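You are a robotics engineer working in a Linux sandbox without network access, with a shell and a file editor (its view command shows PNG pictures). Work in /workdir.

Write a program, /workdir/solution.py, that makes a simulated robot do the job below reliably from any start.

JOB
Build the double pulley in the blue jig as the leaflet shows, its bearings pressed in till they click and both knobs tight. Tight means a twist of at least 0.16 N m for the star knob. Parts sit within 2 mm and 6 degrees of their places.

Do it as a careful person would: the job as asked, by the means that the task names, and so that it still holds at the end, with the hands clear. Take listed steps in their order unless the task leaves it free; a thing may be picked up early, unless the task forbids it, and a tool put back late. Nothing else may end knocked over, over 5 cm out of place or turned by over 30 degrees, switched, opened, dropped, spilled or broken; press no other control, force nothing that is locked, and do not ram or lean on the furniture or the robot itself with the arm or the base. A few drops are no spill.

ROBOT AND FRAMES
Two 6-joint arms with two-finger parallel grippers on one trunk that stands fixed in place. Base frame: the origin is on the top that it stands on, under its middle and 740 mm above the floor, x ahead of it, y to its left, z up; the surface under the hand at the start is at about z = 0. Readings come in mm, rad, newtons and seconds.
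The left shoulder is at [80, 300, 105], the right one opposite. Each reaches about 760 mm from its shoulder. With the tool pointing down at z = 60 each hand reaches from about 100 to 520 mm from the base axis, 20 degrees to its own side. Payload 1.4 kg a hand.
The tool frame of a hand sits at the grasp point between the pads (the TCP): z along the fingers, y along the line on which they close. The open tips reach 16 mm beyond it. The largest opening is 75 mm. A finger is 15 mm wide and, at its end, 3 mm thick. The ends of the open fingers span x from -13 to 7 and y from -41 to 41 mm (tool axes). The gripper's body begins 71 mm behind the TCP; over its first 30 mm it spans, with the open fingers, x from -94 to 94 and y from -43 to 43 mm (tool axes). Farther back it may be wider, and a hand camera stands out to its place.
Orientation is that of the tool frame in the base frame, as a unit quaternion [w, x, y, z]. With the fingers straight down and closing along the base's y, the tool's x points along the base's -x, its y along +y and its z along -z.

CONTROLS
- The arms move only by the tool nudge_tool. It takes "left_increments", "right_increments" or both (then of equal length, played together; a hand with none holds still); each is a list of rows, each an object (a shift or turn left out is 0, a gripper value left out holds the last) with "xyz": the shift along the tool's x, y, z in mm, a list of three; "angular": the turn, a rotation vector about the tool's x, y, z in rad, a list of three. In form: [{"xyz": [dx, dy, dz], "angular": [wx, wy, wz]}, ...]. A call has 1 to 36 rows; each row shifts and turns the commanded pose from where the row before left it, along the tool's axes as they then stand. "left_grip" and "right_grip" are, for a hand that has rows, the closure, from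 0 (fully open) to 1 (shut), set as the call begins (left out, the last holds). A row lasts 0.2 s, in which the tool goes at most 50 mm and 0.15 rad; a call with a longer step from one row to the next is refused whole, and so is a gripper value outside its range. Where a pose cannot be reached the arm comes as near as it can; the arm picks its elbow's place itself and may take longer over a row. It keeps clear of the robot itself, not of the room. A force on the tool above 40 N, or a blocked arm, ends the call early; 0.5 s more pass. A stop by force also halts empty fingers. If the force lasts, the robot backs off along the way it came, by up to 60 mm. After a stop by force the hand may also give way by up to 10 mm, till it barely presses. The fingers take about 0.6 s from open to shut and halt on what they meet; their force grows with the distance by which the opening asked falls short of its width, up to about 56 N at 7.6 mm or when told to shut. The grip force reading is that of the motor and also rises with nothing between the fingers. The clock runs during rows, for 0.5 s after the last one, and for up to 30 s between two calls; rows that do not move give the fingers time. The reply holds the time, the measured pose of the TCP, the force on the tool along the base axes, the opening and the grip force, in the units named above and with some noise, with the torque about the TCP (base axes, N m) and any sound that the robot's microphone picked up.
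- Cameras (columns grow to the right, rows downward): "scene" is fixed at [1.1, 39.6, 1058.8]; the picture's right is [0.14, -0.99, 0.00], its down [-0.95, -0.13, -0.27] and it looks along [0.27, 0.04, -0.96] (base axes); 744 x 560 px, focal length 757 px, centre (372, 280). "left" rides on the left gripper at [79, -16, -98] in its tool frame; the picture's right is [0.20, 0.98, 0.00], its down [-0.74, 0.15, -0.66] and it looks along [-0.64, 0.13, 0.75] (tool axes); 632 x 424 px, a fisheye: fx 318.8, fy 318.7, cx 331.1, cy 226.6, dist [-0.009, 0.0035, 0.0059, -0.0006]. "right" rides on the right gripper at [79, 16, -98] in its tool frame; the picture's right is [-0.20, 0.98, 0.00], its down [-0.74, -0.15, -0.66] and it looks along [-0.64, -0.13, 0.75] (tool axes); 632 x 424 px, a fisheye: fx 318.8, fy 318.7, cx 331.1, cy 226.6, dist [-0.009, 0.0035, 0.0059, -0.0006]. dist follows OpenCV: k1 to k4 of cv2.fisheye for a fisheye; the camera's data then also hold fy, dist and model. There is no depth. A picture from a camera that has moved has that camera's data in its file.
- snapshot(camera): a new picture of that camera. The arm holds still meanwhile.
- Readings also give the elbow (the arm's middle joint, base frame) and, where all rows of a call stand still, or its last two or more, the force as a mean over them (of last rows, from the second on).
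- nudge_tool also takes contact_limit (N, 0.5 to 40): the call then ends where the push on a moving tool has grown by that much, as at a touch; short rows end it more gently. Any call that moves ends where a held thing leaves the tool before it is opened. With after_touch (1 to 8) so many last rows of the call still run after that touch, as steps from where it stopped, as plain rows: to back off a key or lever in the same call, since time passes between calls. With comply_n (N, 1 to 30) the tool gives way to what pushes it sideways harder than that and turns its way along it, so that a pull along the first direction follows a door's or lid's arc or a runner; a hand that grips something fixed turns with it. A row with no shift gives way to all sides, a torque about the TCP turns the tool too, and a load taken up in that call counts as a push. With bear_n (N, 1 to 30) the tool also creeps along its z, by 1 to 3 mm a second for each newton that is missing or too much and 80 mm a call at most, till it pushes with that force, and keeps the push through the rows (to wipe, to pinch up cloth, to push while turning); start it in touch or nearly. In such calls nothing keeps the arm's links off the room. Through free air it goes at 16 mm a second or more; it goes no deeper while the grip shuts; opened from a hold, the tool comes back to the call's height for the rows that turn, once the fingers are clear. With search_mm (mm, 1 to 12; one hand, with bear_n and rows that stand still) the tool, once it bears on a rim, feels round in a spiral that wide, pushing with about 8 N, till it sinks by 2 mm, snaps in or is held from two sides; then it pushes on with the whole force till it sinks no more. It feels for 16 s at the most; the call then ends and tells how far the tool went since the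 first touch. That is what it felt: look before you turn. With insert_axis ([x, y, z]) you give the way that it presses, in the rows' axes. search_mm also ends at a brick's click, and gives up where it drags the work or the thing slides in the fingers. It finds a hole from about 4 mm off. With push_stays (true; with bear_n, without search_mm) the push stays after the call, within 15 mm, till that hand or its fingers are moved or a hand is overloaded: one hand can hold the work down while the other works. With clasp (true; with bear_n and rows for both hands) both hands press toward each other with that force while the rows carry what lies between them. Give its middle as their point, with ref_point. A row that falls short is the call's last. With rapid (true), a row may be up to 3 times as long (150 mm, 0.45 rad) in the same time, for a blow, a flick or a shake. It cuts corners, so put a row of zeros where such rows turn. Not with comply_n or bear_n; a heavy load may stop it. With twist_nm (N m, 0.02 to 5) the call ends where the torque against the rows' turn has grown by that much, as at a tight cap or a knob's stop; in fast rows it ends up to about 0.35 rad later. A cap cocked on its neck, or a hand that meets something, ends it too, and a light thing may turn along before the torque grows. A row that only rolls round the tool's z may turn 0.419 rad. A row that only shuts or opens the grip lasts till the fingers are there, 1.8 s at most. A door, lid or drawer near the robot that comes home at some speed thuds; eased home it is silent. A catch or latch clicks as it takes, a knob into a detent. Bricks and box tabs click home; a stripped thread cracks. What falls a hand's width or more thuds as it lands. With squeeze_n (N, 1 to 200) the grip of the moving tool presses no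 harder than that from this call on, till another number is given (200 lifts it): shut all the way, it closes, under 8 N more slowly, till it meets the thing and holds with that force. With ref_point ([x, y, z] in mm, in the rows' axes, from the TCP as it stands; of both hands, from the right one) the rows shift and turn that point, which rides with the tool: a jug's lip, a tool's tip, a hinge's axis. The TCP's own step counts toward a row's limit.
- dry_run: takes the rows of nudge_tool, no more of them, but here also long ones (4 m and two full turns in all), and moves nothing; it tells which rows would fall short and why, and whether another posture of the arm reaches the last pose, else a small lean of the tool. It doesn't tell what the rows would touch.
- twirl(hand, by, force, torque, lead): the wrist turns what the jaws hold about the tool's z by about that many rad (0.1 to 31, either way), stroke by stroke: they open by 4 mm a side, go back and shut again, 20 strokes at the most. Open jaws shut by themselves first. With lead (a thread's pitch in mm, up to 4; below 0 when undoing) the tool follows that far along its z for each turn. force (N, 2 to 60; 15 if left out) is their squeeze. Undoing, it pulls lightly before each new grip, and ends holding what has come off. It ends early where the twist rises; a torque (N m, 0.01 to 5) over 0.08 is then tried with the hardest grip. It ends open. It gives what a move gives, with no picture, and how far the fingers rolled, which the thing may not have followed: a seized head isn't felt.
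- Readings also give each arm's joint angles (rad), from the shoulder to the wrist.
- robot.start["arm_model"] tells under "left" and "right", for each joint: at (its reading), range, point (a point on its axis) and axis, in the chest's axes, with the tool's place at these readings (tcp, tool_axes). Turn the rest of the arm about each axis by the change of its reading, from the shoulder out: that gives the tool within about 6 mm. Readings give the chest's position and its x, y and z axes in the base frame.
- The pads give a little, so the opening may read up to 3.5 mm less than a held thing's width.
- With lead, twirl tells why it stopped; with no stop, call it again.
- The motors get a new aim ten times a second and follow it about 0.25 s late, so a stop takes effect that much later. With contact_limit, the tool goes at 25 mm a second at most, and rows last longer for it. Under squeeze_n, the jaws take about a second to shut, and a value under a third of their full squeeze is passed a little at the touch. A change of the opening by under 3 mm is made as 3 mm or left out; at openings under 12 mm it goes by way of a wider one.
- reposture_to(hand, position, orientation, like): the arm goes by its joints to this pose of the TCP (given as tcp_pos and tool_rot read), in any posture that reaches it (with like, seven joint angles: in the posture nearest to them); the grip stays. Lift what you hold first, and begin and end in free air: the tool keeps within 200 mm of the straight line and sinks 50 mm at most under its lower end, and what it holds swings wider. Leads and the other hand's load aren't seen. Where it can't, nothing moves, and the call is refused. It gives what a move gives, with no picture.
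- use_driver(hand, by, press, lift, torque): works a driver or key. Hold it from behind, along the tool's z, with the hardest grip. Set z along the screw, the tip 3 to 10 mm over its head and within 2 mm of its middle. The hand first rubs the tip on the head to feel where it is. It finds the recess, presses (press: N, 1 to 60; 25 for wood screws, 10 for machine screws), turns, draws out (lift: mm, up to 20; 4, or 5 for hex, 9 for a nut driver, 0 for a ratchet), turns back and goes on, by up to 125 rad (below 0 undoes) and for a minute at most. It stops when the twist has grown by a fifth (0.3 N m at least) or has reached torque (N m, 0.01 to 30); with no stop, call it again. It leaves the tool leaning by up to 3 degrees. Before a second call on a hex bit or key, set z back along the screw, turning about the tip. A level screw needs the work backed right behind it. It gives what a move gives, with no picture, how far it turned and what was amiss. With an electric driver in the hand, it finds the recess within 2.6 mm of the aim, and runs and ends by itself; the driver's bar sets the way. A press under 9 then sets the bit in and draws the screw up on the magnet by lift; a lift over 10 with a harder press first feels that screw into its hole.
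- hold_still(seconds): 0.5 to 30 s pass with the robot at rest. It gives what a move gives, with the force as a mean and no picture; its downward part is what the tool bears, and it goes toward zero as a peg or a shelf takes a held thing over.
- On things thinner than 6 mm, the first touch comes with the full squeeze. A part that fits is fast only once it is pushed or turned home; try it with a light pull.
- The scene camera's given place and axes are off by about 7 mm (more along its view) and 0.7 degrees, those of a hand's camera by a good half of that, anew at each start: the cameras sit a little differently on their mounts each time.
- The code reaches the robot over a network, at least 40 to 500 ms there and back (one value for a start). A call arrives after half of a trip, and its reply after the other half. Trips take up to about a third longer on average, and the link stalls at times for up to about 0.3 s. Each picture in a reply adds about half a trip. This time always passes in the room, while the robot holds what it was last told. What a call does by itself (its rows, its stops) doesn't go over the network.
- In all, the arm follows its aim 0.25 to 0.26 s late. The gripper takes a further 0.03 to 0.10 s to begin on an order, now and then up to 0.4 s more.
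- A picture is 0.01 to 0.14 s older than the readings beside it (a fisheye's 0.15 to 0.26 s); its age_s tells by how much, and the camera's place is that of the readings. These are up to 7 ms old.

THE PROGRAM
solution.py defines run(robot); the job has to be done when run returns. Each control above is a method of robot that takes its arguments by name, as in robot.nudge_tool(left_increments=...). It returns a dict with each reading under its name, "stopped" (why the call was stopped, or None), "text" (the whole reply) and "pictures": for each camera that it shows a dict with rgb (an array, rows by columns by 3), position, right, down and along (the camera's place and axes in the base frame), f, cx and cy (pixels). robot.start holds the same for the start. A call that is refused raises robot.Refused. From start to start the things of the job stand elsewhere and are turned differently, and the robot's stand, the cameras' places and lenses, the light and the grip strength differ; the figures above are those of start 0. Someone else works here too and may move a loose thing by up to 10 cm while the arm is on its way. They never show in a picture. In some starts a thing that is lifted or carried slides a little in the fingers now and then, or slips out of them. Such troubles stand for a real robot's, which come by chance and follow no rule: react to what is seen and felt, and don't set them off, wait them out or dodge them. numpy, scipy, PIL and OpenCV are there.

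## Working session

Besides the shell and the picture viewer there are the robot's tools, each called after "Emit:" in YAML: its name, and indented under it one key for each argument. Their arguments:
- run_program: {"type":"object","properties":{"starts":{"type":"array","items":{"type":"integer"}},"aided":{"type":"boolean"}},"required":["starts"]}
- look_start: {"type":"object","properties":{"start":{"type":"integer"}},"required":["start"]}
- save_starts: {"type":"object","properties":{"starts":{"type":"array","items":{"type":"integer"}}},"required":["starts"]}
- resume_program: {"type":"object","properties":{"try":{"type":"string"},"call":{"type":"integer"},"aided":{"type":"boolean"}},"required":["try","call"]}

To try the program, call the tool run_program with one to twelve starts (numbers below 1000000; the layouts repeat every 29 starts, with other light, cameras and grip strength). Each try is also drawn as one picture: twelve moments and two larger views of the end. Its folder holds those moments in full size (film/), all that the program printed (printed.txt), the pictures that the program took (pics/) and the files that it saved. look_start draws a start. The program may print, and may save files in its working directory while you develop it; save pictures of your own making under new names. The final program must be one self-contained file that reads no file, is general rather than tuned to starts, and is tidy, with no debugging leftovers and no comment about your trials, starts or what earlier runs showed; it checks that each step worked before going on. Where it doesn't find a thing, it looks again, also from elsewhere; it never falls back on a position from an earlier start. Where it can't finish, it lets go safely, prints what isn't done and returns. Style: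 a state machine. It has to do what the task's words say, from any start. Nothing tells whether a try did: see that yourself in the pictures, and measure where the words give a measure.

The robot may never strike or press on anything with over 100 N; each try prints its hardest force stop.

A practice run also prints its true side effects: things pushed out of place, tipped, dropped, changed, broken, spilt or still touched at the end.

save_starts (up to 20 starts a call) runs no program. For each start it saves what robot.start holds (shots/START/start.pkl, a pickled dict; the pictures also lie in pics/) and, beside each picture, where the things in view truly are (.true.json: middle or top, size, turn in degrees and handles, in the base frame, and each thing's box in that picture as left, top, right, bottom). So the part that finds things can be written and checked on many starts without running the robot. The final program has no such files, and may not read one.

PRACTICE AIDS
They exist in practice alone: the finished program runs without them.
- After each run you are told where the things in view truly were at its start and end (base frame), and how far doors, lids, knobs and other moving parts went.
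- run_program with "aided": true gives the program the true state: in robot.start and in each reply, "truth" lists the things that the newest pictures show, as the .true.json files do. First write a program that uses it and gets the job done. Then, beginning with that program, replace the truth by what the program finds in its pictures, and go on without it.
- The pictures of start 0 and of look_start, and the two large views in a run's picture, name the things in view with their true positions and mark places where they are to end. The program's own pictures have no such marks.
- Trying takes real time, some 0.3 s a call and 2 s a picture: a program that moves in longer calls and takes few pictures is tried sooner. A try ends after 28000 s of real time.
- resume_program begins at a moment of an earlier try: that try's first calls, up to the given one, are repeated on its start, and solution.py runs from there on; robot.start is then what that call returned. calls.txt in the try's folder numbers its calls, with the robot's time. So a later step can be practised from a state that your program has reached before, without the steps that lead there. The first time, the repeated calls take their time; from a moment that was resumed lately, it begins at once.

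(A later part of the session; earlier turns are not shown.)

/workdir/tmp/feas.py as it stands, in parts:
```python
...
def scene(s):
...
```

```bash
cd /workdir && cat src/20_picture.py src/25_fingers.py src/27_plan.py src/30_jig.py src/40_model.py
```

```text
# ----------------------------------------------------------------------------
# Pictures: lens, colours, and fitting outlines to edges.
# ----------------------------------------------------------------------------

class Colours:
    """How much each of some white-balanced pixels looks like each material, from 0 to 1."""

    def __init__(self, rgb):
        lifted = rgb + 0.06
        self.value = rgb.mean(-1) / 0.89
        self.red = np.log(lifted[..., 0] / lifted[..., 1])
        self.blue = np.log(lifted[..., 2] / lifted[..., 1])

    def __getitem__(self, names):
        return np.max([getattr(self, 'is_' + name)() for name in names.split()], 0)

    def is_any(self):
        return np.ones_like(self.value)

    def is_table(self):
        green = -(self.red + self.blue) / 2
        return (ramp(green, 0.07, 0.12) * ramp(-self.red, 0.02, 0.09) * ramp(-self.blue, -0.03, 0.03)
                * ramp(-green, -0.45, -0.35) * ramp(self.value, 0.25, 0.38))

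    def is_jig(self):
        return ramp(self.blue, 0.12, 0.22) * ramp(self.blue - self.red, 0.3, 0.45)

    def is_paint(self):
        return ramp(self.red, 0.35, 0.55) * ramp(self.blue + 0.2 * self.red, -0.15, 0.0)

    def is_seal(self):
        return (ramp(self.red, 0.22, 0.4) * ramp(-self.blue - 0.25 * self.red, 0.0, 0.12)
                * ramp(self.blue + 1.3 * self.red, -0.1, 0.1))

    def is_brass(self):
        return ramp(-self.blue - 1.3 * np.maximum(self.red, 0.1), 0.12, 0.3) * ramp(self.red, -0.08, 0.04)

    def is_glare(self):
        return ramp(self.value, 1.45, 1.7) * ramp(self.red, -0.15, -0.08)

    def is_wood(self):
        return ramp(self.red, 0.06, 0.14) * ramp(-self.blue, 0.1, 0.2) * ramp(-self.red, -0.6, -0.5)

    def is_grey(self):
        green = -(self.red + self.blue) / 2
        return (ramp(-green, -0.11, -0.05) * ramp(-self.red, -0.2, -0.12) * ramp(self.blue, -0.2, -0.12)
                * ramp(self.red - self.blue, -0.42, -0.3))

    def is_black(self):
        return np.maximum(self.is_grey() * ramp(-self.value, -0.85, -0.65),
                          ramp(-self.value, -0.3, -0.2) * ramp(self.blue, -0.4, -0.25) * ramp(-self.red, -0.4, -0.25))

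    def is_white(self):
        return self.is_grey() * ramp(self.value, 0.75, 1.0)

    def is_steel(self):
        return self.is_grey() * ramp(self.value, 0.3, 0.42)


class Picture:
    """A camera's picture, white-balanced on the green table, with the camera's pose."""

    def __init__(self, data):
        self.focal = np.array([data['f'], data.get('fy', data['f'])])
        self.centre = np.array([data['cx'], data['cy']])
        self.dist = data.get('dist') if data.get('model') == 'fisheye' else None
        axes = np.array([data['right'], data['down'], data['along']], float).T
        self.pose = pose(data['position'], Rotation.from_matrix(axes).as_matrix())
        self.raw = np.asarray(data['rgb'], np.uint8)
        sparse = self.raw[::3, ::3].reshape(-1, 3).astype(np.float32)
        red, green, blue = sparse.T
        greenish = (green ** 2 > 1.185 * red * blue) & (green > 1.02 * red) & (green > 0.85 * blue) & (green > 45)
        table = np.median(sparse[greenish], 0) if greenish.sum() > 200 else np.array([96, 120, 103])
        self.gain = (np.array([0.8, 1.0, 0.86]) / table).astype(np.float32)
        self.hidden = np.zeros(self.raw.shape[:2], np.uint8)
        self.joints = None

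    def bend(self, angle):
        square = angle * angle
        k = self.dist
        return 1 + square * (k[0] + square * (k[1] + square * (k[2] + square * k[3])))

    def project(self, points, camera=None):
        """The pixels of points in the base frame."""
        camera = self.pose if camera is None else camera
        local = (np.asarray(points, float) - camera[:3, 3]) @ camera[:3, :3]
        return self.project_local(local)

    def project_local(self, local):
        if self.dist is None:
            return local[..., :2] / np.maximum(local[..., 2:], 1e-3) * self.focal + self.centre
        radius = norm(local[..., :2]) + 1e-9
        angle = np.arctan2(radius, local[..., 2])
        return local[..., :2] * (angle * self.bend(np.minimum(angle, 1.4)) / radius)[..., None] * self.focal + self.centre

    def rays(self, pixels):
        """The directions in which pixels look, in the camera's axes."""
        flat = (np.asarray(pixels, float) - self.centre) / self.focal
        radius = norm(flat) + 1e-9
        angle = np.arctan(radius)
        if self.dist is not None:
            for _ in range(5):
                angle = radius / self.bend(angle)
        return np.concatenate([flat * (np.sin(angle) / radius)[..., None], np.cos(angle)[..., None]], -1)

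    def on_level(self, pixels, height):
        """Where pixels' rays meet the level of this height."""
        rays = self.rays(pixels) @ self.pose[:3, :3].T
        return self.pose[:3, 3] + rays * (height - self.pose[2, 3]) / np.minimum(rays[..., 2:], -1e-3)

    def sample(self, image, pixels):
        grid = np.asarray(pixels, np.float32)
        count = grid[..., 0].size
        padded = np.zeros((-(-count // 512) * 512 + 512, 2), np.float32)
        padded[:count] = grid.reshape(-1, 2)
        values = cv2.remap(image, padded.reshape(-1, 512, 2), None, cv2.INTER_LINEAR, borderValue=0)
        return values.reshape((len(padded),) + image.shape[2:])[:count].reshape(grid.shape[:-1] + image.shape[2:])

    def rgb(self, blur=0.0):
        image = self.raw.astype(np.float32) * self.gain
        return cv2.GaussianBlur(image, (0, 0), blur) if blur else image

    def open_view(self):
        """1 where the picture shows the room, 0 at its border, the lens's rim and the fingers."""
        view = 1.0 - self.hidden.astype(np.float32)
        view[[0, 1, -2, -1]] = view[:, [0, 1, -2, -1]] = 0
        if self.dist is not None:
            rows, columns = np.indices(view.shape)
            view[np.hypot(columns - self.centre[0], rows - self.centre[1]) > 338] = 0
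        return view


class Outline:
    """Points on a thing's edges, each with its outward direction and the materials at both sides."""

    def __init__(self):
        self.points, self.along, self.outward = np.zeros((3, 0, 3))
        self.sides = np.zeros(0, object)

    def add(self, points, along, outward, inside, outside, keep=slice(None)):
        points = np.asarray(points, float)
        self.points = np.vstack([self.points, points[keep]])
        self.along = np.vstack([self.along, np.broadcast_to(along, points.shape)[keep]])
        self.outward = np.vstack([self.outward, np.broadcast_to(outward, points.shape)[keep]])
        self.sides = np.concatenate([self.sides, [inside + '|' + outside] * len(points[keep])])
        return self

    def circle(self, radius, height, material, beside, hole=False, keep=None, count=48, centre=(0, 0)):
        """The rim of a disc or of a hole; keep chooses among its outward directions."""
        out = ring(1.0, 0.0, count)
        chosen = slice(None) if keep is None else keep(out)
        return self.add(radius * out + [*centre, height], np.cross(UP, out), -out if hole else out,
                        material, beside, chosen)

    def line(self, start, end, outward, material, beside, count):
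        along = np.subtract(end, start) / norm(np.subtract(end, start))
        return self.add(np.linspace(start, end, count), along, outward, material, beside)

    def include(self, other, frame):
        self.points = np.vstack([self.points, apply(frame, other.points)])
        self.along = np.vstack([self.along, other.along @ frame[:3, :3].T])
        self.outward = np.vstack([self.outward, other.outward @ frame[:3, :3].T])
        self.sides = np.concatenate([self.sides, other.sides])
        return self


def ring(radius, height, count=24):
    angles = (np.arange(count) + 0.5) * 2 * np.pi / count
    return np.stack([radius * np.cos(angles), radius * np.sin(angles), np.full(count, float(height))], 1)


def find_edges(picture, image, view, outline, local, reach, gap):
    """For an outline at a pose in the camera's frame: the nearest fitting edges, their normals, and which were found."""
    pixels = picture.project_local(apply(local, outline.points))
    along = picture.project_local(apply(local, outline.points + 0.1 * outline.along)) - pixels
    outward = picture.project_local(apply(local, outline.points + 0.1 * outline.outward)) - pixels
    along /= norm(along)[:, None] + 1e-12
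    normals = along[:, ::-1] * [1, -1]
    normals *= np.where((normals * outward).sum(1) < 0, -1, 1)[:, None]
    pad = int(2 * gap)
    steps = np.arange(-int(2 * reach) - pad - 1, int(2 * reach) + pad + 2) / 2
    line = pixels[:, None] + normals[:, None] * steps[None, :, None]
    profile = np.mean([picture.sample(image, line + k * along[:, None]) for k in (-1.5, -0.5, 0.5, 1.5)], 0)
    shown = picture.sample(view, line) > 0.99
    colours = Colours(profile)
    contrast = np.zeros(profile.shape[:2])
    for sides in set(outline.sides):
        inside, outside = sides.split('|')
        rows = outline.sides == sides
        material, value = colours[inside][rows], colours.value[rows] + 0.05
        lighter = np.roll(value, -pad, 1) / np.roll(value, pad, 1)
        if outside == 'other':
            beside = 1 - 0.9 * np.roll(material, -pad, 1)
        elif outside in ('lighter', 'darker'):
            beside = ramp(lighter if outside == 'lighter' else 1 / lighter, 1.05, 1.3)
        else:
            beside = np.roll(colours[outside][rows], -pad, 1)
        contrast[rows] = np.roll(material, pad, 1) * beside
    contrast *= np.roll(shown, pad, 1) & np.roll(shown, -pad, 1)
    contrast[:, :pad + 1] = contrast[:, -pad - 1:] = 0
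    step = np.roll(profile, -pad, 1) - np.roll(profile, pad, 1)
    slope = np.roll(profile, -1, 1) - np.roll(profile, 1, 1)
    strength = np.maximum((slope * step).sum(-1) / (norm(step) + 1e-6), 0)
    score = contrast * strength * np.exp(-0.5 * (steps / (1.2 * reach)) ** 2)
    best = np.clip(score.argmax(1), 3, len(steps) - 4)
    rows = np.arange(len(best))
    found = (contrast[rows, best] > 0.2) & (strength[rows, best] > 0.012)
    near = strength[rows[:, None], best[:, None] + np.arange(-3, 4)] ** 3 + 1e-15
    offsets = steps[best] + 0.5 * (near @ np.arange(-3, 4)) / near.sum(1)
    return pixels + normals * offsets[:, None], normals, found, shown[:, len(steps) // 2]


class Fit:
    """An outline fitted to a picture. place(x) is its pose in the camera's frame; x stays near 0 by spread."""

    def __init__(self, picture, outline, place, spread, reaches, gap=2.0, guess=None):
        image, view = picture.rgb(), picture.open_view()
        spread = np.asarray(spread, float)
        self.x = np.zeros(len(spread)) if guess is None else guess
        for reach in reaches:
            edges, normals, found, shown = find_edges(picture, image, view, outline, place(self.x), reach, gap)
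            noise = max(0.4, reach / 6)

            def residuals(x):
                pixels = picture.project_local(apply(place(x), outline.points[found]))
                misses = ((pixels - edges[found]) * normals[found]).sum(1)
                return np.concatenate([misses / noise, 2 * x / spread])

            robust = np.concatenate([np.full(found.sum(), 1.2), np.full(len(spread), 6.0)])
            self.x = least_squares(residuals, self.x, 4, robust)
        self.local = place(self.x)
        self.pose = picture.pose @ self.local
        self.misses = ((picture.project_local(apply(self.local, outline.points)) - edges) * normals).sum(1)
        self.good = found & (np.abs(self.misses) < 1.0)
        self.share = self.good.sum() / max(shown.sum(), 0.5 * len(shown))
        self.merit = (found * np.exp(-(self.misses / 0.8) ** 2)).sum() / max(shown.sum(), 0.5 * len(shown))
        self.edges, self.outline = edges, outline


# ----------------------------------------------------------------------------
# The fingers, as the hand's camera sees them. The hand's frame has the tool's
# axes; the fingertips' ends lie TIP beyond its origin.
# ----------------------------------------------------------------------------

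TIP = 16.0
PAD_HALF = 6.4
FINGER = {'tip': (6.4, -0.1, 16), 'tip back': (6.4, 2.8, 16), 'far tip': (-6.4, -0.1, 15.5), 'knee': (6.4, 7.6, -11),
          'back': (6.5, 24.9, -53), 'root back': (6.5, 26, -80), 'root': (6.4, 3.5, -80),
          'far root': (-52, 2, -80), 'far': (-52, 1.9, -37)}


def finger_corners(sign, opening):
    return {name: (np.array(corner) + [0, opening / 2, 0]) * [1, sign, 1] for name, corner in FINGER.items()}


def fit_fingers(picture, mount, opening):
    """The open fingers in a picture; mount is the camera's rough pose in the hand's frame."""
    outline = Outline()
    for sign in (-1, 1):
        corners = finger_corners(sign, opening)
        for start, end, first, last, outward, count in (
                ('tip back', 'knee', 0.12, 0.88, (0, sign, 0), 10), ('knee', 'back', 0.1, 0.7, (0, sign, 0), 10),
                ('far tip', 'far', 0.06, 0.7, (0, -sign, 0), 12), ('tip', 'far tip', 0.3, 0.8, UP, 4)):
            span = corners[end] - corners[start]
            outline.line(corners[start] + first * span, corners[start] + last * span, outward, 'black', 'other', count)
    start = inverse(mount)
    return Fit(picture, outline, lambda x: start @ pose(x), [5.0] * 3, (30, 14, 6, 3), 2.5)


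def hide_fingers(picture, mount, opening):
    picture.hidden[int(0.84 * len(picture.hidden)):] = 1
    for sign in (-1, 1):
        corners = finger_corners(sign, opening)
        for face in (('tip', 'tip back', 'knee', 'back', 'root back', 'root'), ('tip', 'far tip', 'far', 'far root', 'root')):
            rim = np.vstack([np.linspace(corners[a], corners[b], 6) for a, b in zip(face, face[1:] + face[:1])])
            polygon = [np.round(picture.project(rim, mount)).astype(np.int32)]
            cv2.fillPoly(picture.hidden, polygon, 1)
            cv2.polylines(picture.hidden, polygon, True, 1, 4)


class Plan:
    """A picture as a map of the table: what materials it shows over each cell, at any height."""

    def __init__(self, picture, low, high, cell):
        self.picture, self.cell = picture, cell
        self.cells = self.grid(low, high, cell)
        self.colours, self.view = Colours(picture.rgb(0.8)), picture.open_view()
        self.materials, self.levels = {}, {}

    @staticmethod
    def grid(low, high, cell):
        return np.stack(np.meshgrid(*[np.arange(a, b, cell) for a, b in zip(low, high)], indexing='ij'), -1)

    def level(self, height):
        if height not in self.levels:
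            points = np.dstack([self.cells, np.full(self.cells.shape[:2], height)])
            pixels = self.picture.project(points).astype(np.float32)
            self.levels[height] = pixels, cv2.remap(self.view, pixels, None, cv2.INTER_LINEAR)
        return self.levels[height]

    def layer(self, material, height, unseen):
        """How much each cell shows the material; cells out of view get the value unseen."""
        if material not in self.materials:
            self.materials[material] = self.colours[material].astype(np.float32)
        pixels, seen = self.level(height)
        return cv2.remap(self.materials[material], pixels, None, cv2.INTER_LINEAR) * seen + unseen * (1 - seen)

    def mean(self, layer, reach, shape):
        """For each cell, the layer's mean over the offsets (x, y) at which shape holds."""
        steps = np.arange(-np.ceil(reach / self.cell), np.ceil(reach / self.cell) + 1) * self.cell
        kernel = shape(*np.meshgrid(steps, steps, indexing='ij')).astype(np.float32)
        return cv2.filter2D(layer, -1, kernel / kernel.sum(), borderType=cv2.BORDER_REPLICATE)

    def ring(self, material, height, inner, outer, unseen=0.3):
        return self.mean(self.layer(material, height, unseen), outer,
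                         lambda x, y: (np.hypot(x, y) >= inner) & (np.hypot(x, y) <= outer))

    def slabs(self, material, height, half, margin, yaws):
        """For each yaw and cell, how well a box of the material, with none of it around, fits there."""
        layer, scores = self.layer(material, height, 0.35), []
        for yaw in yaws:
            def beyond(x, y):
                return np.maximum(np.abs(x * np.cos(yaw) + y * np.sin(yaw)) - half[0],
                                  np.abs(y * np.cos(yaw) - x * np.sin(yaw)) - half[1])
            reach = norm(half) + 1.5 * margin
            inside = self.mean(layer, reach, lambda x, y: beyond(x, y) < 0)
            around = self.mean(layer, reach, lambda x, y: (beyond(x, y) > 2) & (beyond(x, y) < margin))
            scores.append(inside * (1 - around))
        return np.array(scores)

    def peaks(self, score, least, apart, most=4):
        """The best cells of a score: its value, the place and the index."""
        score, found = score.copy(), []
        while len(found) < most and score.max() > least:
            index = np.unravel_index(score.argmax(), score.shape)
            found.append((float(score[index]), self.cells[index], index))
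            score[norm(self.cells - self.cells[index]) < apart] = 0
        return found


# ----------------------------------------------------------------------------
# The jig. Its frame lies on the table under its middle, x away from the robot.
# ----------------------------------------------------------------------------

JIG_HALF = np.array([41.95, 100.0])
JIG_TOP = 8.1
COLLAR_TOP = 14.4
AXLES = np.array([[0.0, 40.0, 0.0], [0.0, -40.0, 0.0]])
JIG_CORNERS = np.array([[x * JIG_HALF[0], y * JIG_HALF[1], JIG_TOP] for x, y in ((1, 1), (-1, 1), (-1, -1), (1, -1))])
HEX_FLATS = ring(1.0, 0.0, 6)


def jig_outline(eye, inner_edges, collars):
    """The jig's edges as seen from a point in its frame; the first 96 points are its silhouette, side by side."""
    outline, facing = Outline(), []
    for start, end in zip(JIG_CORNERS, np.roll(JIG_CORNERS, -1, 0)):
        along = (end - start) / norm(end - start)
        outward = np.cross(along, UP)
        slope = (eye - start) @ outward / eye[2]
        drop = JIG_TOP * UP * (slope > 0)
        outline.line(start + 4 * along - drop, end - 4 * along - drop, outward, 'jig', 'table', 24)
        if slope > 0.3 and inner_edges:
            facing.append((start + 4 * along - 0.1 * outward, end - 4 * along - 0.1 * outward, outward, 16))
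    for axle in AXLES if collars else ():
        for outward in HEX_FLATS:
            middle, along = axle + 15.0 * outward + COLLAR_TOP * UP, 5 * np.cross(UP, outward)
            if (eye - middle) @ outward > 0.35 * eye[2]:
                facing.append((middle - along, middle + along, outward, 5))
    for start, end, outward, count in facing:
        outline.line(start, end, outward, 'jig', 'darker', count)
    return outline


def fit_jig(picture, jig, shift, turn, reaches, collars=True, cover=None):
    """The jig in a picture, if it may be so far off its pose; cover is the outline of what lies on top."""
    start, cover = inverse(picture.pose) @ jig, cover or Outline()
    eye, spread = apply(inverse(jig), picture.pose[:3, 3]), [shift] * 3 + [turn] * 3
    outline = jig_outline(eye, False, False).include(cover, pose())
    fit = Fit(picture, outline, lambda x: start @ small_pose(x), spread, reaches, 2.5)
    outline = jig_outline(inverse(fit.local)[:3, 3], True, collars).include(cover, pose())
    fit = Fit(picture, outline, lambda x: start @ small_pose(x), spread, (2, 2), 1.5, fit.x)
    fit.sides = fit.good[:96].reshape(4, 24).sum(1)
    return fit


def find_jig(picture):
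    """The jig's fit in a picture from a roughly known place, or None."""
    plan = Plan(picture, (60, -400), (620, 400), 5.0)
    yaws = np.radians(np.arange(-90, 90, 7.5))
    scores = plan.slabs('jig', JIG_TOP, JIG_HALF, 20, yaws) * ramp(plan.ring('table', 0, 60, 125, 0.6), 0.1, 0.6)
    for _, place, index in plan.peaks(scores.max(0), 0.35, 100, 2):
        jig = flat_pose(*place, yaws[scores[(slice(None), *index)].argmax()])
        fit = fit_jig(picture, jig, 12, 0.06, (20, 12, 7, 4))
        if fit.sides.min() >= 6 and fit.sides.sum() >= 50 and fit.pose[2, 2] > 0.98 and abs(fit.pose[2, 3]) < 50:
            return fit
    return None


# ----------------------------------------------------------------------------
# Where a hand truly is, learnt from pictures of the jig.
# ----------------------------------------------------------------------------

class ArmModel:
    """The hand's true pose for read joint angles: offsets, sag and play of the joints, and the arm's seat."""

    SPREAD = np.concatenate([np.radians([4, 3, 3, 3, 3, 3]), np.radians([0.05, 0.08, 0.5, 1.2]), np.radians([0.15, 0.15]),
                             [25, 25, 1.5], [1.0, 1.0, 1.0], np.radians([0.4, 0.4, 0.4])])
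    USUAL = np.concatenate([np.zeros(6), np.radians([0, 0, 0.75, 2.2]), np.radians([0.1, 0.03]), np.zeros(9)])

    def __init__(self, side, mount):
        self.side, self.mount = side, mount
        self.terms = self.USUAL.copy()
        self.sights = []

    def errors(self, joints, play, terms):
        errors = terms[:6] + 0 * joints
        errors[..., 1:5] += terms[6:10] * gravity_torques(self.side, joints)[..., 1:5]
        errors[..., [0, 5]] -= terms[10:12] * np.asarray(play)
        return errors

    def hand(self, joints, play=(0, 0), terms=None):
        terms = self.terms if terms is None else terms
        tool = forward(self.side, joints + self.errors(joints, play, terms))
        return shifted(tool, terms[12:15]) @ small_pose(terms[15:])

    def joints(self, hand, play=(0, 0)):
        """The joint readings at which the hand is truly at these poses."""
        true = backward(self.side, shifted(hand @ inverse(small_pose(self.terms[15:])), -self.terms[12:15]))
        return true - self.errors(true - self.errors(true, play, self.terms), play, self.terms)

    def learn(self, picture, corners, seen):
        """Adds a picture in which points with known places were seen at these places in the camera's frame."""
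        self.sights.append((picture.joints, picture.play, corners, seen))
        joints, play, corners, seen = (np.array(column) for column in zip(*self.sights))
        seen = seen / norm(seen)[..., None]

        def residuals(x):
            cameras = self.hand(joints, play, self.USUAL + x * self.SPREAD) @ self.mount
            local = apply(inverse(cameras), corners)
            return np.concatenate([(local / norm(local)[..., None] - seen).ravel() / 0.003, x])

        robust = np.concatenate([np.full(seen.size, 3.0), np.full(len(self.SPREAD), 30.0)])
        x = least_squares(residuals, (self.terms - self.USUAL) / self.SPREAD, 4, robust if len(seen) > 3 else None)
        self.terms = self.USUAL + x * self.SPREAD
        self.misfit = residuals(x)[:seen.size].reshape(len(seen), -1).std(1)
```

```bash
cd /workdir && cat dev/rec.py tmp/m6.py build.py dev/sub.py && cat tmp/s7.py && cat tmp/m8.py
```

```text
# development only: records every call
import pickle as _pk, time as _tm, traceback as _tb, os as _os
class Recorder:
    def __init__(s,robot,n=0):
        s._r=robot;s.Refused=robot.Refused;s.start=robot.start;s.log=[];s.notes=open('notes.txt','w');s.n=n;s.truth=None;s.t0=_tm.time();s.t=0
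        s._add('start',{},robot.start)
    def __reduce__(s): return (int,())
    def _add(s,name,kw,r):
        r2={k:v for k,v in r.items() if k!='pictures'};r2['pictures']={}
        for c,p in r['pictures'].items():
            r2['pictures'][c]={k:v for k,v in p.items() if k!='rgb'};r2['pictures'][c]['png']=cv2.imencode('.jpg',p['rgb'],[cv2.IMWRITE_JPEG_QUALITY,97,cv2.IMWRITE_JPEG_SAMPLING_FACTOR,cv2.IMWRITE_JPEG_SAMPLING_FACTOR_444])[1]
        s.t=r.get('t',s.t)
        if r.get('truth'): s.truth=r['truth']
        s.log.append(dict(n=s.n,name=name,kw=kw,reply=r2,tags={}))
    def tag(s,**kw): s.log[-1]['tags'].update(kw)
    def note(s,*a):
        with np.printoptions(precision=2,suppress=True,linewidth=200): print(f'[{s.n} {s.t:.0f}s {_tm.time()-s.t0:.0f}]',*[round(float(x),2) if isinstance(x,(float,np.floating)) else x for x in a],file=s.notes,flush=True)
    def __getattr__(s,name):
        f=getattr(s._r,name)
        def call(**kw):
            s.n+=1
            try: r=f(**kw)
            except s.Refused as e: s.note('REFUSED',name,e);raise
            s._add(name,kw,r)
            extra=[l for l in r['text'].split('\n') if not l.startswith(('t:','left_','right_','chest','taken')) and 'joints allow' not in l and 'stops so far' not in l]
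            if extra: s.note('  robot:',name,' | '.join(extra).split('; the commanded')[0].replace('the force on the tool changed by as much as was asked','contact'))
            return r
        return call
    def save(s): _pk.dump(s.log,open('log.pkl','wb'))
REC=None
def note(*a):
    if REC: REC.note(*a)
def tag(**kw):
    if REC: REC.tag(**kw)
def watchdog(seconds):
    import threading,os,signal
    def late(*a): raise KeyboardInterrupt('watchdog')
    try: signal.signal(signal.SIGALRM,late);signal.alarm(int(seconds))
    except Exception: pass
    t=threading.Timer(seconds+60,lambda:os._exit(3));t.daemon=True;t.start()
class _P(_pk.Pickler):
    def persistent_id(s,o):
        if isinstance(o,Kind): return 'kind:'+o.name
        if isinstance(o,type) and globals().get(o.__name__) is o: return 'class:'+o.__name__
        if o is REC: return 'robot:'
class _U(_pk.Unpickler):
    def persistent_load(s,i):
        k,n=i.split(':');return {x.name:x for x in KINDS}[n] if k=='kind' else globals()[n] if k=='class' else REC
def checkpoint(job,label):
    import gzip
    if REC:
        with gzip.open(f'ck_{REC.n}.pkl','wb',1) as f: _P(f).dump(job)
        note('CHECKPOINT',label)
def restore(path):
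    import gzip
    return _U(gzip.open(path,'rb')).load()
def truths(*names,near=None):
    T=[t for t in ((REC.truth or []) if REC else []) if t['name'] in names]
    if near is not None: T=sorted(T,key=lambda t:norm(np.subtract(t['centre'],near)))[:1]
    return ' '.join('<%d,%d z%d-%d y%d t%d>'%(*t['centre'][:2],*t['foot_top_z'],t['yaw'],t['tilt']) for t in T)
def align_note(arm,seat,jig,level,known):
    if not (REC and REC.truth): return
    at=(jig@seat.pose(level))[:3,3]
    P=sorted([t for t in REC.truth if t['name']==seat.kind.name],key=lambda t:norm(np.subtract(t['centre'],at)*[1,1,3]))
    B=sorted([t for t in REC.truth if t['name']==BOLT.name],key=lambda t:norm(np.subtract(t['centre'],at)[:2]))[:len(seat.axles)]
    if P and len(B)==len(seat.axles) and seat.kind is not BOLT:
        d=np.subtract(P[0]['centre'],np.mean([b['centre'] for b in B],0))-known;h=arm.hand[:3,:2]*[[1],[1],[0]]
        note('ALIGN',seat.kind.name.split()[-1],*(d@(h/norm(h.T))),np.mean(P[0]['foot_top_z'])-seat.kind.height/2-level-known[2],float(np.arccos(-arm.hand[2,2])))
def run(robot):
    global REC
    watchdog(5400);robot=REC=Recorder(robot,int(RESUME[1]) if RESUME else 0)
    try:
        job=restore(f'/workdir/runs/{RESUME[0]}/ck_{RESUME[1]}.pkl') if RESUME else Job(robot)
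        job.MOST_SETBACKS=job.setbacks+5
        job.run(job.choose if RESUME else None)
    except BaseException: print(_tb.format_exc()[-300:])
    robot.save()
import glob,sys,re
src=''.join(open(f).read() for f in sorted(glob.glob('/workdir/src/*.py')))
main=open(sys.argv[1]).read()
out=src+open('/workdir/dev/rec.py').read()+'\n'+(f'RESUME={sys.argv[2:]!r}\n')+main
open('/workdir/solution.py','w').write(out);compile(out,'solution.py','exec')
def sub(f,*pairs):
    s=open('/workdir/src/'+f).read()
    for a,b in pairs:
        assert s.count(a)==1,(f,a,s.count(a))
        s=s.replace(a,b)
    open('/workdir/src/'+f,'w').write(s)
exec(open('/workdir/tmp/s6.py').read().split("H0=")[0])
F=np.array([(x,s*(37.5+y),z) for s in(-1,1) for z,far,thick in ((16,-6.4,2.8),(-11,-29,7.6),(-37,-52,18),(-55,-52,25)) for x in (6.4,far) for y in (0,thick)])
def sbox(d): return norm(np.maximum(d,0))+np.minimum(d.max(-1),0)
H0=np.array([(84,-19,-115,18),(-70,0,-86,25),(60,0,-86,15),(-44,0,-166,35),(0,0,-120,40),(-45,45,-80,20),(-45,-45,-80,20),(0,55,-80,20),(0,-55,-80,20)],float)
names=['post','foot','base','motor','upper','oupper','ofore'];n=len(F)+len(H0)+1
FP=apply(tool,F)
def gaps(x):
    H=x[:H0.size].reshape(-1,4);x=x[H0.size:];r=np.r_[np.full(len(F),x[1]),H[:,3],x[0]];x=x[2:]
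    pts=np.concatenate([FP,apply(tool,H[:,:3]),pl[:,[3]]],1);X,Y,Z=pts[...,0],np.abs(pts[...,1]),pts[...,2]
    g=[norm(pts[...,:2]-x[0:2]-Z[...,None]/300*x[2:4])-x[4],sbox(np.stack([np.hypot(X-x[5],Y)-x[6],Z-x[7]],-1)),
       sbox(np.stack([np.abs(X-x[8])-x[9],np.abs(Y-300)-x[10],Z-x[11]],-1)),sbox(np.stack([np.hypot(X-x[12],Y-300)-x[13],Z-x[14]],-1)),
       seg(pts,pl[:,1],pl[:,2])-x[15]+np.r_[np.zeros(len(F)+3),200,np.zeros(5),200],seg(pts,opl[1],opl[2])-x[15],seg(pts,opl[2],opl[3])-x[16]]
    return np.stack(g,1)-r
x0=np.r_[H0.ravel(),35,8,0,0,0,0,15,0,45,75,60,36,100,55,60,45,130,40,35]
def res(x):
    g=gaps(x).reshape(len(P),-1).min(1)
    return np.r_[g[:nb],np.minimum(g[nb:],0),(x-x0)*.3]
x=LS(res,x0,loss='soft_l1',f_scale=2,max_nfev=25).x;np.save('tmp/s7.npy',x)
print(x[:H0.size].reshape(-1,4).round(0),x[H0.size:].round(0));G=gaps(x).reshape(len(P),-1);g=G.min(1)
print(np.percentile(g[:nb],[1,5,25,50,75,95,99]),np.percentile(g[nb:],[1,5]))
import collections
A=G.argmin(1)[:nb];a,b=A//n,np.maximum(A%n-len(F),-1)
for (i,j),c in collections.Counter(zip(a,b)).most_common(20): print(names[i],j,c,g[:nb][(a==i)&(b==j)].std().round(1),end=' | ')
def run(robot):
    import re
    watchdog(2400)
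    rng=np.random.default_rng(5);arms=[Arm(robot,s) for s in SIDES];out=[]
    a,b=arms;b.glide([backward(b.side,b.tucked(1.2,0,215))])
    def probe(T,back,n=22):
        line=[shifted(T,back*k) for k in range(n,-1,-1)];Q=backward('left',np.array(line));ok=joint_room(Q)>.0
        if not ok[-1]: return
        k=np.flatnonzero(~ok).max()+1 if (~ok).any() else 0
        if k>n-6: return
        line=line[k:];q=Q[k];out1=np.r_[np.clip(q[0],-1.0,1.5),a.joints[1:5],q[5]]
        path=np.concatenate([forward('left',np.vstack([np.linspace(a.joints,out1,4)[1:],np.linspace(out1,q,7)[1:-1]])),line])
        tools=np.concatenate([a.tool[None],path])
        rows=[{'xyz':s[:3,3].tolist(),'angular':to_rotvec(s[:3,:3]).tolist()} for s in inverse(tools[:-1])@tools[1:]]
        try: out.append((path,robot.dry_run(left_increments=rows)['text']))
        except robot.Refused as e: pass
    t0=_tm.time()
    for y in (-260,-220,-180,-140,-100,-60,0,60,100,140,180):
        for x in (20,45,70,95,120): probe(pose((x,y,12),tool_rot(0.0 if y<150 else -.5)),4*UP)
    n1=len(out)
    while _tm.time()-t0<800:
        mode=rng.integers(4);c=[shoulder('left'),shoulder('right'),np.zeros(3),np.array([0,rng.uniform(-200,200),0])][mode];r=rng.uniform(55,125);th=rng.uniform(-1.7,1.7) if mode!=1 else rng.uniform(-.3,2)
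        p=np.array([c[0]+r*np.cos(th),c[1]+r*np.sin(th),rng.choice([15,15,15,35,70,100])])
        T=pose(p,tool_rot(rng.uniform(-np.pi,np.pi),rng.choice([0,0,.2,.4,.6,-.2,-.4,-.6])))
        d=np.array([np.cos(th),np.sin(th),0]);d=d*rng.choice([1,1,.5])+[.5,0,rng.choice([0,0,.6])]
        probe(T,5*d/norm(d),26)
    _pk.dump((out,b.joints,n1),open('dry.pkl','wb'));print(len(out))
```

```bash
cd /workdir && python3 build.py tmp/m6.py && cat tmp/s6.py && time python3 tmp/s7.py; cat dev/sol.py dev/off.py; cat tmp/near.py; cat tmp/n.sh; cat tmp/show.py
```

```text
exec(open('/workdir/tmp/s5.py').read().split("if __name__")[0])
from scipy.optimize import least_squares as LS
Bd=[];Fr=[]
for path,t in D:
    f,why,s,bad=parse(t)
    if f==99: Fr.append(path[-1])
    elif 'meet' in why and f>9:
        d=path[f-2][:3,3]-path[f-1][:3,3];Bd.append((shifted(path[f-1],d/norm(d)*min(s,norm(d))),'other' in why))
        Fr.append(path[max(f-5,8)])
O=np.array([b[1] for b in Bd]);Bd=np.array([b[0] for b in Bd]);Fr=np.array(Fr[::2]);P=np.concatenate([Bd,Fr]);nb=len(Bd)
pl,_,tool=chain('left',backward('left',P));opl,_,otool=chain('right',rj)
def seg(p,a,b):
    a,b=np.asarray(a,float)[...,None,:],np.asarray(b,float)[...,None,:];t=np.clip(((p-a)*(b-a)).sum(-1)/(((b-a)**2).sum(-1)+1e-9),0,1);return norm(p-a-t[...,None]*(b-a))
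H0=np.array([(0,38,0,25),(0,-38,0,25),(-22,42,-40,35),(-22,-42,-40,35),(50,0,-86,45),(-50,0,-86,45),(0,0,-100,55),(83,-16,-110,30),(-44,0,-166,40),(0,0,-40,30)],float)
names=['post','foot','base','obase','upper','oupper','ofore']
def gaps(x):
    H=x[:H0.size].reshape(-1,4);x=x[H0.size:];r=np.r_[H[:,3],x[0]];x=x[1:]
    pts=np.concatenate([apply(tool,H[:,:3]),pl[:,[3]]],1)
    g=[norm(pts[...,:2]-[x[0],0])-x[1],norm(pts-[x[2],0,x[3]])-x[4],
       seg(pts,[x[5],300-x[6],x[7]],[x[5],300+x[6],x[7]])-x[8],seg(pts,[x[5],-300-x[6],x[7]],[x[5],-300+x[6],x[7]])-x[8],
       seg(pts,pl[:,1],pl[:,2])-x[9]+np.r_[np.zeros(8),200,0,200],seg(pts,opl[1],opl[2])-x[9],seg(pts,opl[2],opl[3])-x[10]]
    return np.stack(g,1)-r
x0=np.r_[H0.ravel(),35,-20,25,-20,30,50,60,60,20,60,40,35]
def res(x):
    g=gaps(x).reshape(len(P),-1);g=-1.5*np.log(np.exp(-np.clip(g,-100,300)/1.5).sum(1))
    return np.r_[g[:nb],np.minimum(g[nb:],0),(x-x0)*.3]
if __name__=='__main__':
  x=LS(res,x0,loss='soft_l1',f_scale=3,max_nfev=25).x;np.save('tmp/s6.npy',x)
  print(x[:H0.size].reshape(-1,4).round(0),x[H0.size:].round(0));G=gaps(x).reshape(len(P),-1);g=G.min(1)
  print(np.percentile(g[:nb],[1,5,25,50,75,95,99]),np.percentile(g[nb:],[1,5]))
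  import collections
  for (a,b),c in collections.Counter(divmod(int(i),len(H0)+1) for i in G.argmin(1)[:nb]).most_common(16): print(names[a],b,c,g[:nb][G.argmin(1)[:nb]==a*11+b].std().round(1),end=' | ')
[[  84.  -18. -118.   15.]
 [ -44.  -15.  -75.   48.]
 [  77.  -18.  -78.   -1.]
 [ -44.    0. -166.   35.]
 [  -4.  -13. -117.   29.]
 [ -78.   52.  -59.   14.]
 [ -88.  -56.  -70.    9.]
 [  -7.   55.  -69.   12.]
 [  -9.  -53.  -67.   11.]] [  67.   -0.   40.  -14. -108.   25.   21.   -2.   48.   76.   64.   34.  110.   59.   58.   45.  127.   48.   35.]
[-11.92  -7.12  -2.31   0.16   2.65   6.62   9.74] [-6.43 -0.39]
base -1 399 4.9 | upper 0 234 3.6 | foot -1 202 4.5 | upper -1 163 2.2 | foot 1 92 5.1 | post 0 82 3.6 | upper 7 81 2.8 | post 6 75 4.9 | post -1 56 4.2 | base 1 43 4.6 | foot 6 43 5.1 | upper 8 40 2.2 | base 5 33 4.3 | upper 5 31 2.7 | foot 5 31 7.0 | foot 8 30 2.1 | post 5 28 4.6 | post 9 26 9.6 | post 1 24 2.8 | upper 1 23 3.1 | exec(open('/workdir/dev/off.py').read());exec(open('/workdir/dev/rec.py').read())
def note(*a): print(*a)
exec(open('/workdir/dev/tools.py').read())
exec(src())
def note(*a): pass
def tag(**k): pass
def readpose(r,side):
    w,x,y,z=r[side+'_tool_rot'];return pose(r[side+'_tcp_pos'],Rotation.from_quat([x,y,z,w]).as_matrix())
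def views(run):
    L=load(run);st=L[0]['reply'];out=[];last=st;prev=st
    mount={s:inverse(readpose(st,s))@Picture(getpic(L[0],s)).pose for s in SIDES}
    for e in L[1:]:
        if e['name']!='snapshot': last=e['reply'];continue
        s=e['kw']['camera']
        if s=='scene': continue
        p=Picture(getpic(e));p.side=s;p.tags=e['tags'];p.n=e['n'];p.rep=last;p.read=p.pose.copy();p.mount=mount[s];p.truth=e['reply'].get('truth')
        p.joints=backward(s,p.pose@inverse(mount[s]));out.append(p)
    return out,st
def drawfit(p,f,s=1,box=None):
    o=cv2.resize(np.clip(p.rgb()*150,0,255).astype(np.uint8),None,fx=s,fy=s,interpolation=cv2.INTER_CUBIC)
    px=p.project_local(apply(f.local,f.outline.points))
    for u,g in zip(px,f.good): cv2.circle(o,tuple(int(a) for a in ((u+.5)*s-.5)*16),16,(255,255,0) if g else (255,0,255),-1,cv2.LINE_AA,4)
    if box:
        c=px.mean(0);h=int(max(np.ptp(px,axis=0))/2+box)*s;c=(c*s).astype(int);o=cv2.copyMakeBorder(o,h,h,h,h,0)
        c=np.clip(c,0,[o.shape[1]-2*h,o.shape[0]-2*h]);o=o[c[1]:c[1]+2*h,c[0]:c[0]+2*h]
    return o
def hands(V):
    M={}
    for s in SIDES:
        P=[p for p in V if p.side==s]
        F=[fit_fingers(p,p.mount,75) for p in P[:5]]
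        M[s]=pose(-np.median([f.x for f in F if f.share>.5],0))@P[0].mount
        for p in P: p.opening=p.rep[s+'_gripper_width'];hide_fingers(p,M[s],p.opening);p.hand=M[s]
    return M
RUNS=('005_start4','005_start10','005_start13','005_start20')
def calibrated(run,only=None):
    V,st=views(run);M=hands(V);jig=None;models={}
    for s in SIDES:
        m=models[s]=ArmModel(s,M[s]);prev=None;play=np.zeros(2)
        P=[p for p in V if p.side==s]
        for p in P:
            if prev is not None:
                d=(p.joints-prev)[[0,5]];play=np.clip(play+d/.002,-1,1)
            prev=p.joints;p.play=play.copy();p.fit=None
            if p.tags['what'] in('survey','jig'):
                p.fit=f=find_jig(p)
                if f:
                    if jig is None: jig=flat_pose(*f.pose[:2,3],yaw_of(f.pose))
                    m.learn(p,apply(jig,JIG_CORNERS),apply(f.local,JIG_CORNERS))
        for p in P: p.pose=m.hand(p.joints,p.play)@m.mount
    return V,st,jig,models
def cached(run):
    import os
    f=f'/workdir/tmp/cal_{run}.pkl'
    if not os.path.exists(f): pickle.dump(calibrated(run),open(f,'wb'))
    return pickle.load(open(f,'rb'))
def shapefit(items,make,g0,free,spread=None,reach=3,gap=2,rounds=3):
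    """items: (picture, local); make(g,eye)->Outline; free: per-item 6-vector prior spreads (0 = fixed)"""
    g=np.array(g0,float);X=np.zeros((len(items),6));idx=np.nonzero(free)[0];fr=np.array(free,float)[idx];n=len(g)
    eyes=[inverse(l)[:3,3] for p,l in items]
    for it in range(rounds):
        E=[find_edges(p,p.rgb(),p.open_view(),make(g,e),l@small_pose(x),reach,gap) for (p,l),e,x in zip(items,eyes,X)]
        def one(k,g,x):
            (p,l),(e,nn,ok,_)=items[k],E[k];xx=np.zeros(6);xx[idx]=x
            return np.r_[((p.project_local(apply(l@small_pose(xx),make(g,eyes[k]).points))-e)*nn).sum(1)[ok],.3*x/fr]
        for _ in range(3):
            H=np.zeros((n,n));b=np.zeros(n);S=[];R=[]
            for k in range(len(items)):
                x=X[k,idx];r=one(k,g,x);w=1/(1+(r/.5)**2);R.append(r)
                A=np.stack([(one(k,g+d,x)-r)/1e-4 for d in np.eye(n)*1e-4],1)
                if len(idx):
                    B=np.stack([(one(k,g,x+d)-r)/1e-4 for d in np.eye(len(idx))*1e-4],1);Q=np.linalg.inv(B.T@(B*w[:,None]));C=A.T@(B*w[:,None])
                    H-=C@Q@C.T;b-=C@Q@B.T@(w*r);S.append((Q,C,B.T@(w*r)))
                H+=A.T@(A*w[:,None]);b+=A.T@(w*r)
            pr=(.3/np.array(spread if spread is not None else [5]*n))**2
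            d=-np.linalg.solve(H+np.diag(pr),b+pr*(g-g0));g=g+d
            for k,(Q,C,c) in enumerate(S): X[k,idx]-=Q@(c+C.T@d)
    R=np.concatenate(R)
    return g,np.sqrt(np.diag(np.linalg.inv(H+np.diag(pr))))*.3,X,(len(R),np.median(np.abs(R)).round(2))
NAMES={k.name:k for k in KINDS}
def truth_of(V,st):
    T={}
    for t in list(st.get('truth') or [])+[t for p in V for t in (p.truth or [])]:
        if t['name'] in NAMES: T[(t['name'],round(t['centre'][0]/8),round(t['centre'][1]/8))]=t
    out=[]
    for t in T.values():
        if not any(o['name']==t['name'] and norm(np.subtract(o['centre'],t['centre']))<10 for o in out): out.append(t)
    return out
def align(pairs):
    A,B=np.array(pairs).transpose(1,0,2)
    f=lambda x:(A@spin(2,x[2])[:2,:2].T+x[:2]-B).ravel()
    x=least_squares(f,[0,0,0],4);x=least_squares(f,x,8,3.);return flat_pose(x[0],x[1],x[2])
exec(open('/workdir/dev/sol.py').read())
seen={}
for d in glob.glob('shots/*'):
    n=int(d.split('/')[-1])
    for f in glob.glob(d+'/**/*.true.json',recursive=True):
        J=json.load(open(f));J=J if isinstance(J,list) else J.get('things',[])
        for t in J:
            if t['name'] in NAMES: seen[n%29,t['name'],round(t['centre'][0]),round(t['centre'][1])]=t
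for f in glob.glob('runs/0[12]*/log.pkl'):
    n=int(f.split('start')[1].split('/')[0])
    try: L=load(f.split('/')[1])
    except Exception: continue
    for e in L[:30]:
        if isinstance(e,dict):
          for t in e['reply'].get('truth') or []:
            if t['name'] in NAMES and abs(t['centre'][0]-328)>2: seen[n%29,t['name'],round(t['centre'][0]),round(t['centre'][1])]=t
pickle.dump(seen,open('tmp/seen.pkl','wb'))
print(len(seen))
for (l,k,x,y) in sorted(seen):
    d=min(np.hypot(x-60,abs(y)-300),np.hypot(x,y)+20)
    if d<165 or x<125 or d>560: print((l,k.split()[-1],x,y,int(d)),end=' ')
#!/bin/bash
# n.sh run from to [pattern]
awk -v a=$2 -v b=$3 '{n=substr($1,2)+0; if(n>=a&&n<=b) print}' /workdir/runs/$1/notes.txt | grep -v -E '\] (>>|CHECKPOINT|fly)|nudge_tool stops so far|snapshot stops so far' | grep -E "${4:-.}" | sed -E 's/^\[([0-9]+) [0-9]+s [0-9]+\]/\1/; s/ +/ /g; s/\[ /[/g; s/(\.[0-9])[0-9]/\1/g' | cut -c1-${W:-150}
exec(open('/workdir/dev/sol.py').read())
def show(items,box=45,s=2):
    ims=[]
    for run,ns in items:
        L={e['n']:e for e in load(run)}
        for n in ns:
            e=L[n];p=Picture(getpic(e));t=e['tags'];o=cv2.resize(p.raw,None,fx=s,fy=s,interpolation=cv2.INTER_CUBIC);c=np.array([300,250])
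            if 'fit' in t:
                k=NAMES[t['kind']];ol=k.outline(inverse(t['fit'])[:3,3]);px=p.project_local(apply(t['fit'],ol.points));c=px.mean(0)
                for u in px: cv2.circle(o,tuple(int(a) for a in ((u+.5)*s-.5)*16),14,(255,255,0),-1,cv2.LINE_AA,4)
            h=box*s;c=np.clip((c*s).astype(int),0,[o.shape[1],o.shape[0]]);o=cv2.copyMakeBorder(o,h,h,h,h,0)[c[1]:c[1]+2*h,c[0]:c[0]+2*h].copy()
            cv2.putText(o,str(n),(3,14),0,.5,(255,255,255));ims.append(o)
    return ims
if False:
    tile(show([('008_start7',[57,60,65]),('010_start7',[149,152,198,429,480]),('011_start7',[547,550,573,622,628,646,658])],60,2),5)
def whole(run,n,s=1):
    e={e['n']:e for e in load(run)}[n];p=Picture(getpic(e));t=e['tags'];o=cv2.resize(p.raw,None,fx=s,fy=s,interpolation=cv2.INTER_CUBIC)
    def dots(px,c):
        for u in px: cv2.circle(o,tuple(int(a) for a in ((u+.5)*s-.5)*16),14,c,-1,cv2.LINE_AA,4)
    if 'jig' in t: dots(p.project_local(apply(t['jig'],jig_outline(inverse(t['jig'])[:3,3],True,False).points)),(255,0,255))
    if 'fit' in t: dots(p.project_local(apply(t['fit'],NAMES[t['kind']].outline(inverse(t['fit'])[:3,3]).points)),(255,255,0))
    cv2.putText(o,f'{run} {n}',(3,14),0,.5,(255,255,255));return o
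real	1m5.937s
user	1m1.057s
sys	0m6.145s
```

```bash
cd /workdir && ls shots/2 shots/2/pics && python3 - <<'E'
import cv2,glob,numpy as np
ims=[cv2.imread(glob.glob(f'shots/{n}/pics/*scene.png')[0])[250:,:] for n in (2,11,19,25)]
cv2.imwrite('tmp/a.png',np.vstack([np.hstack(ims[:2]),np.hstack(ims[2:])]))
E
```

```text
shots/2:
pics
start.pkl

shots/2/pics:
000_left.json
000_left.png
000_left.true.json
000_right.json
000_right.png
000_right.true.json
000_scene.json
000_scene.png
000_scene.true.json
```

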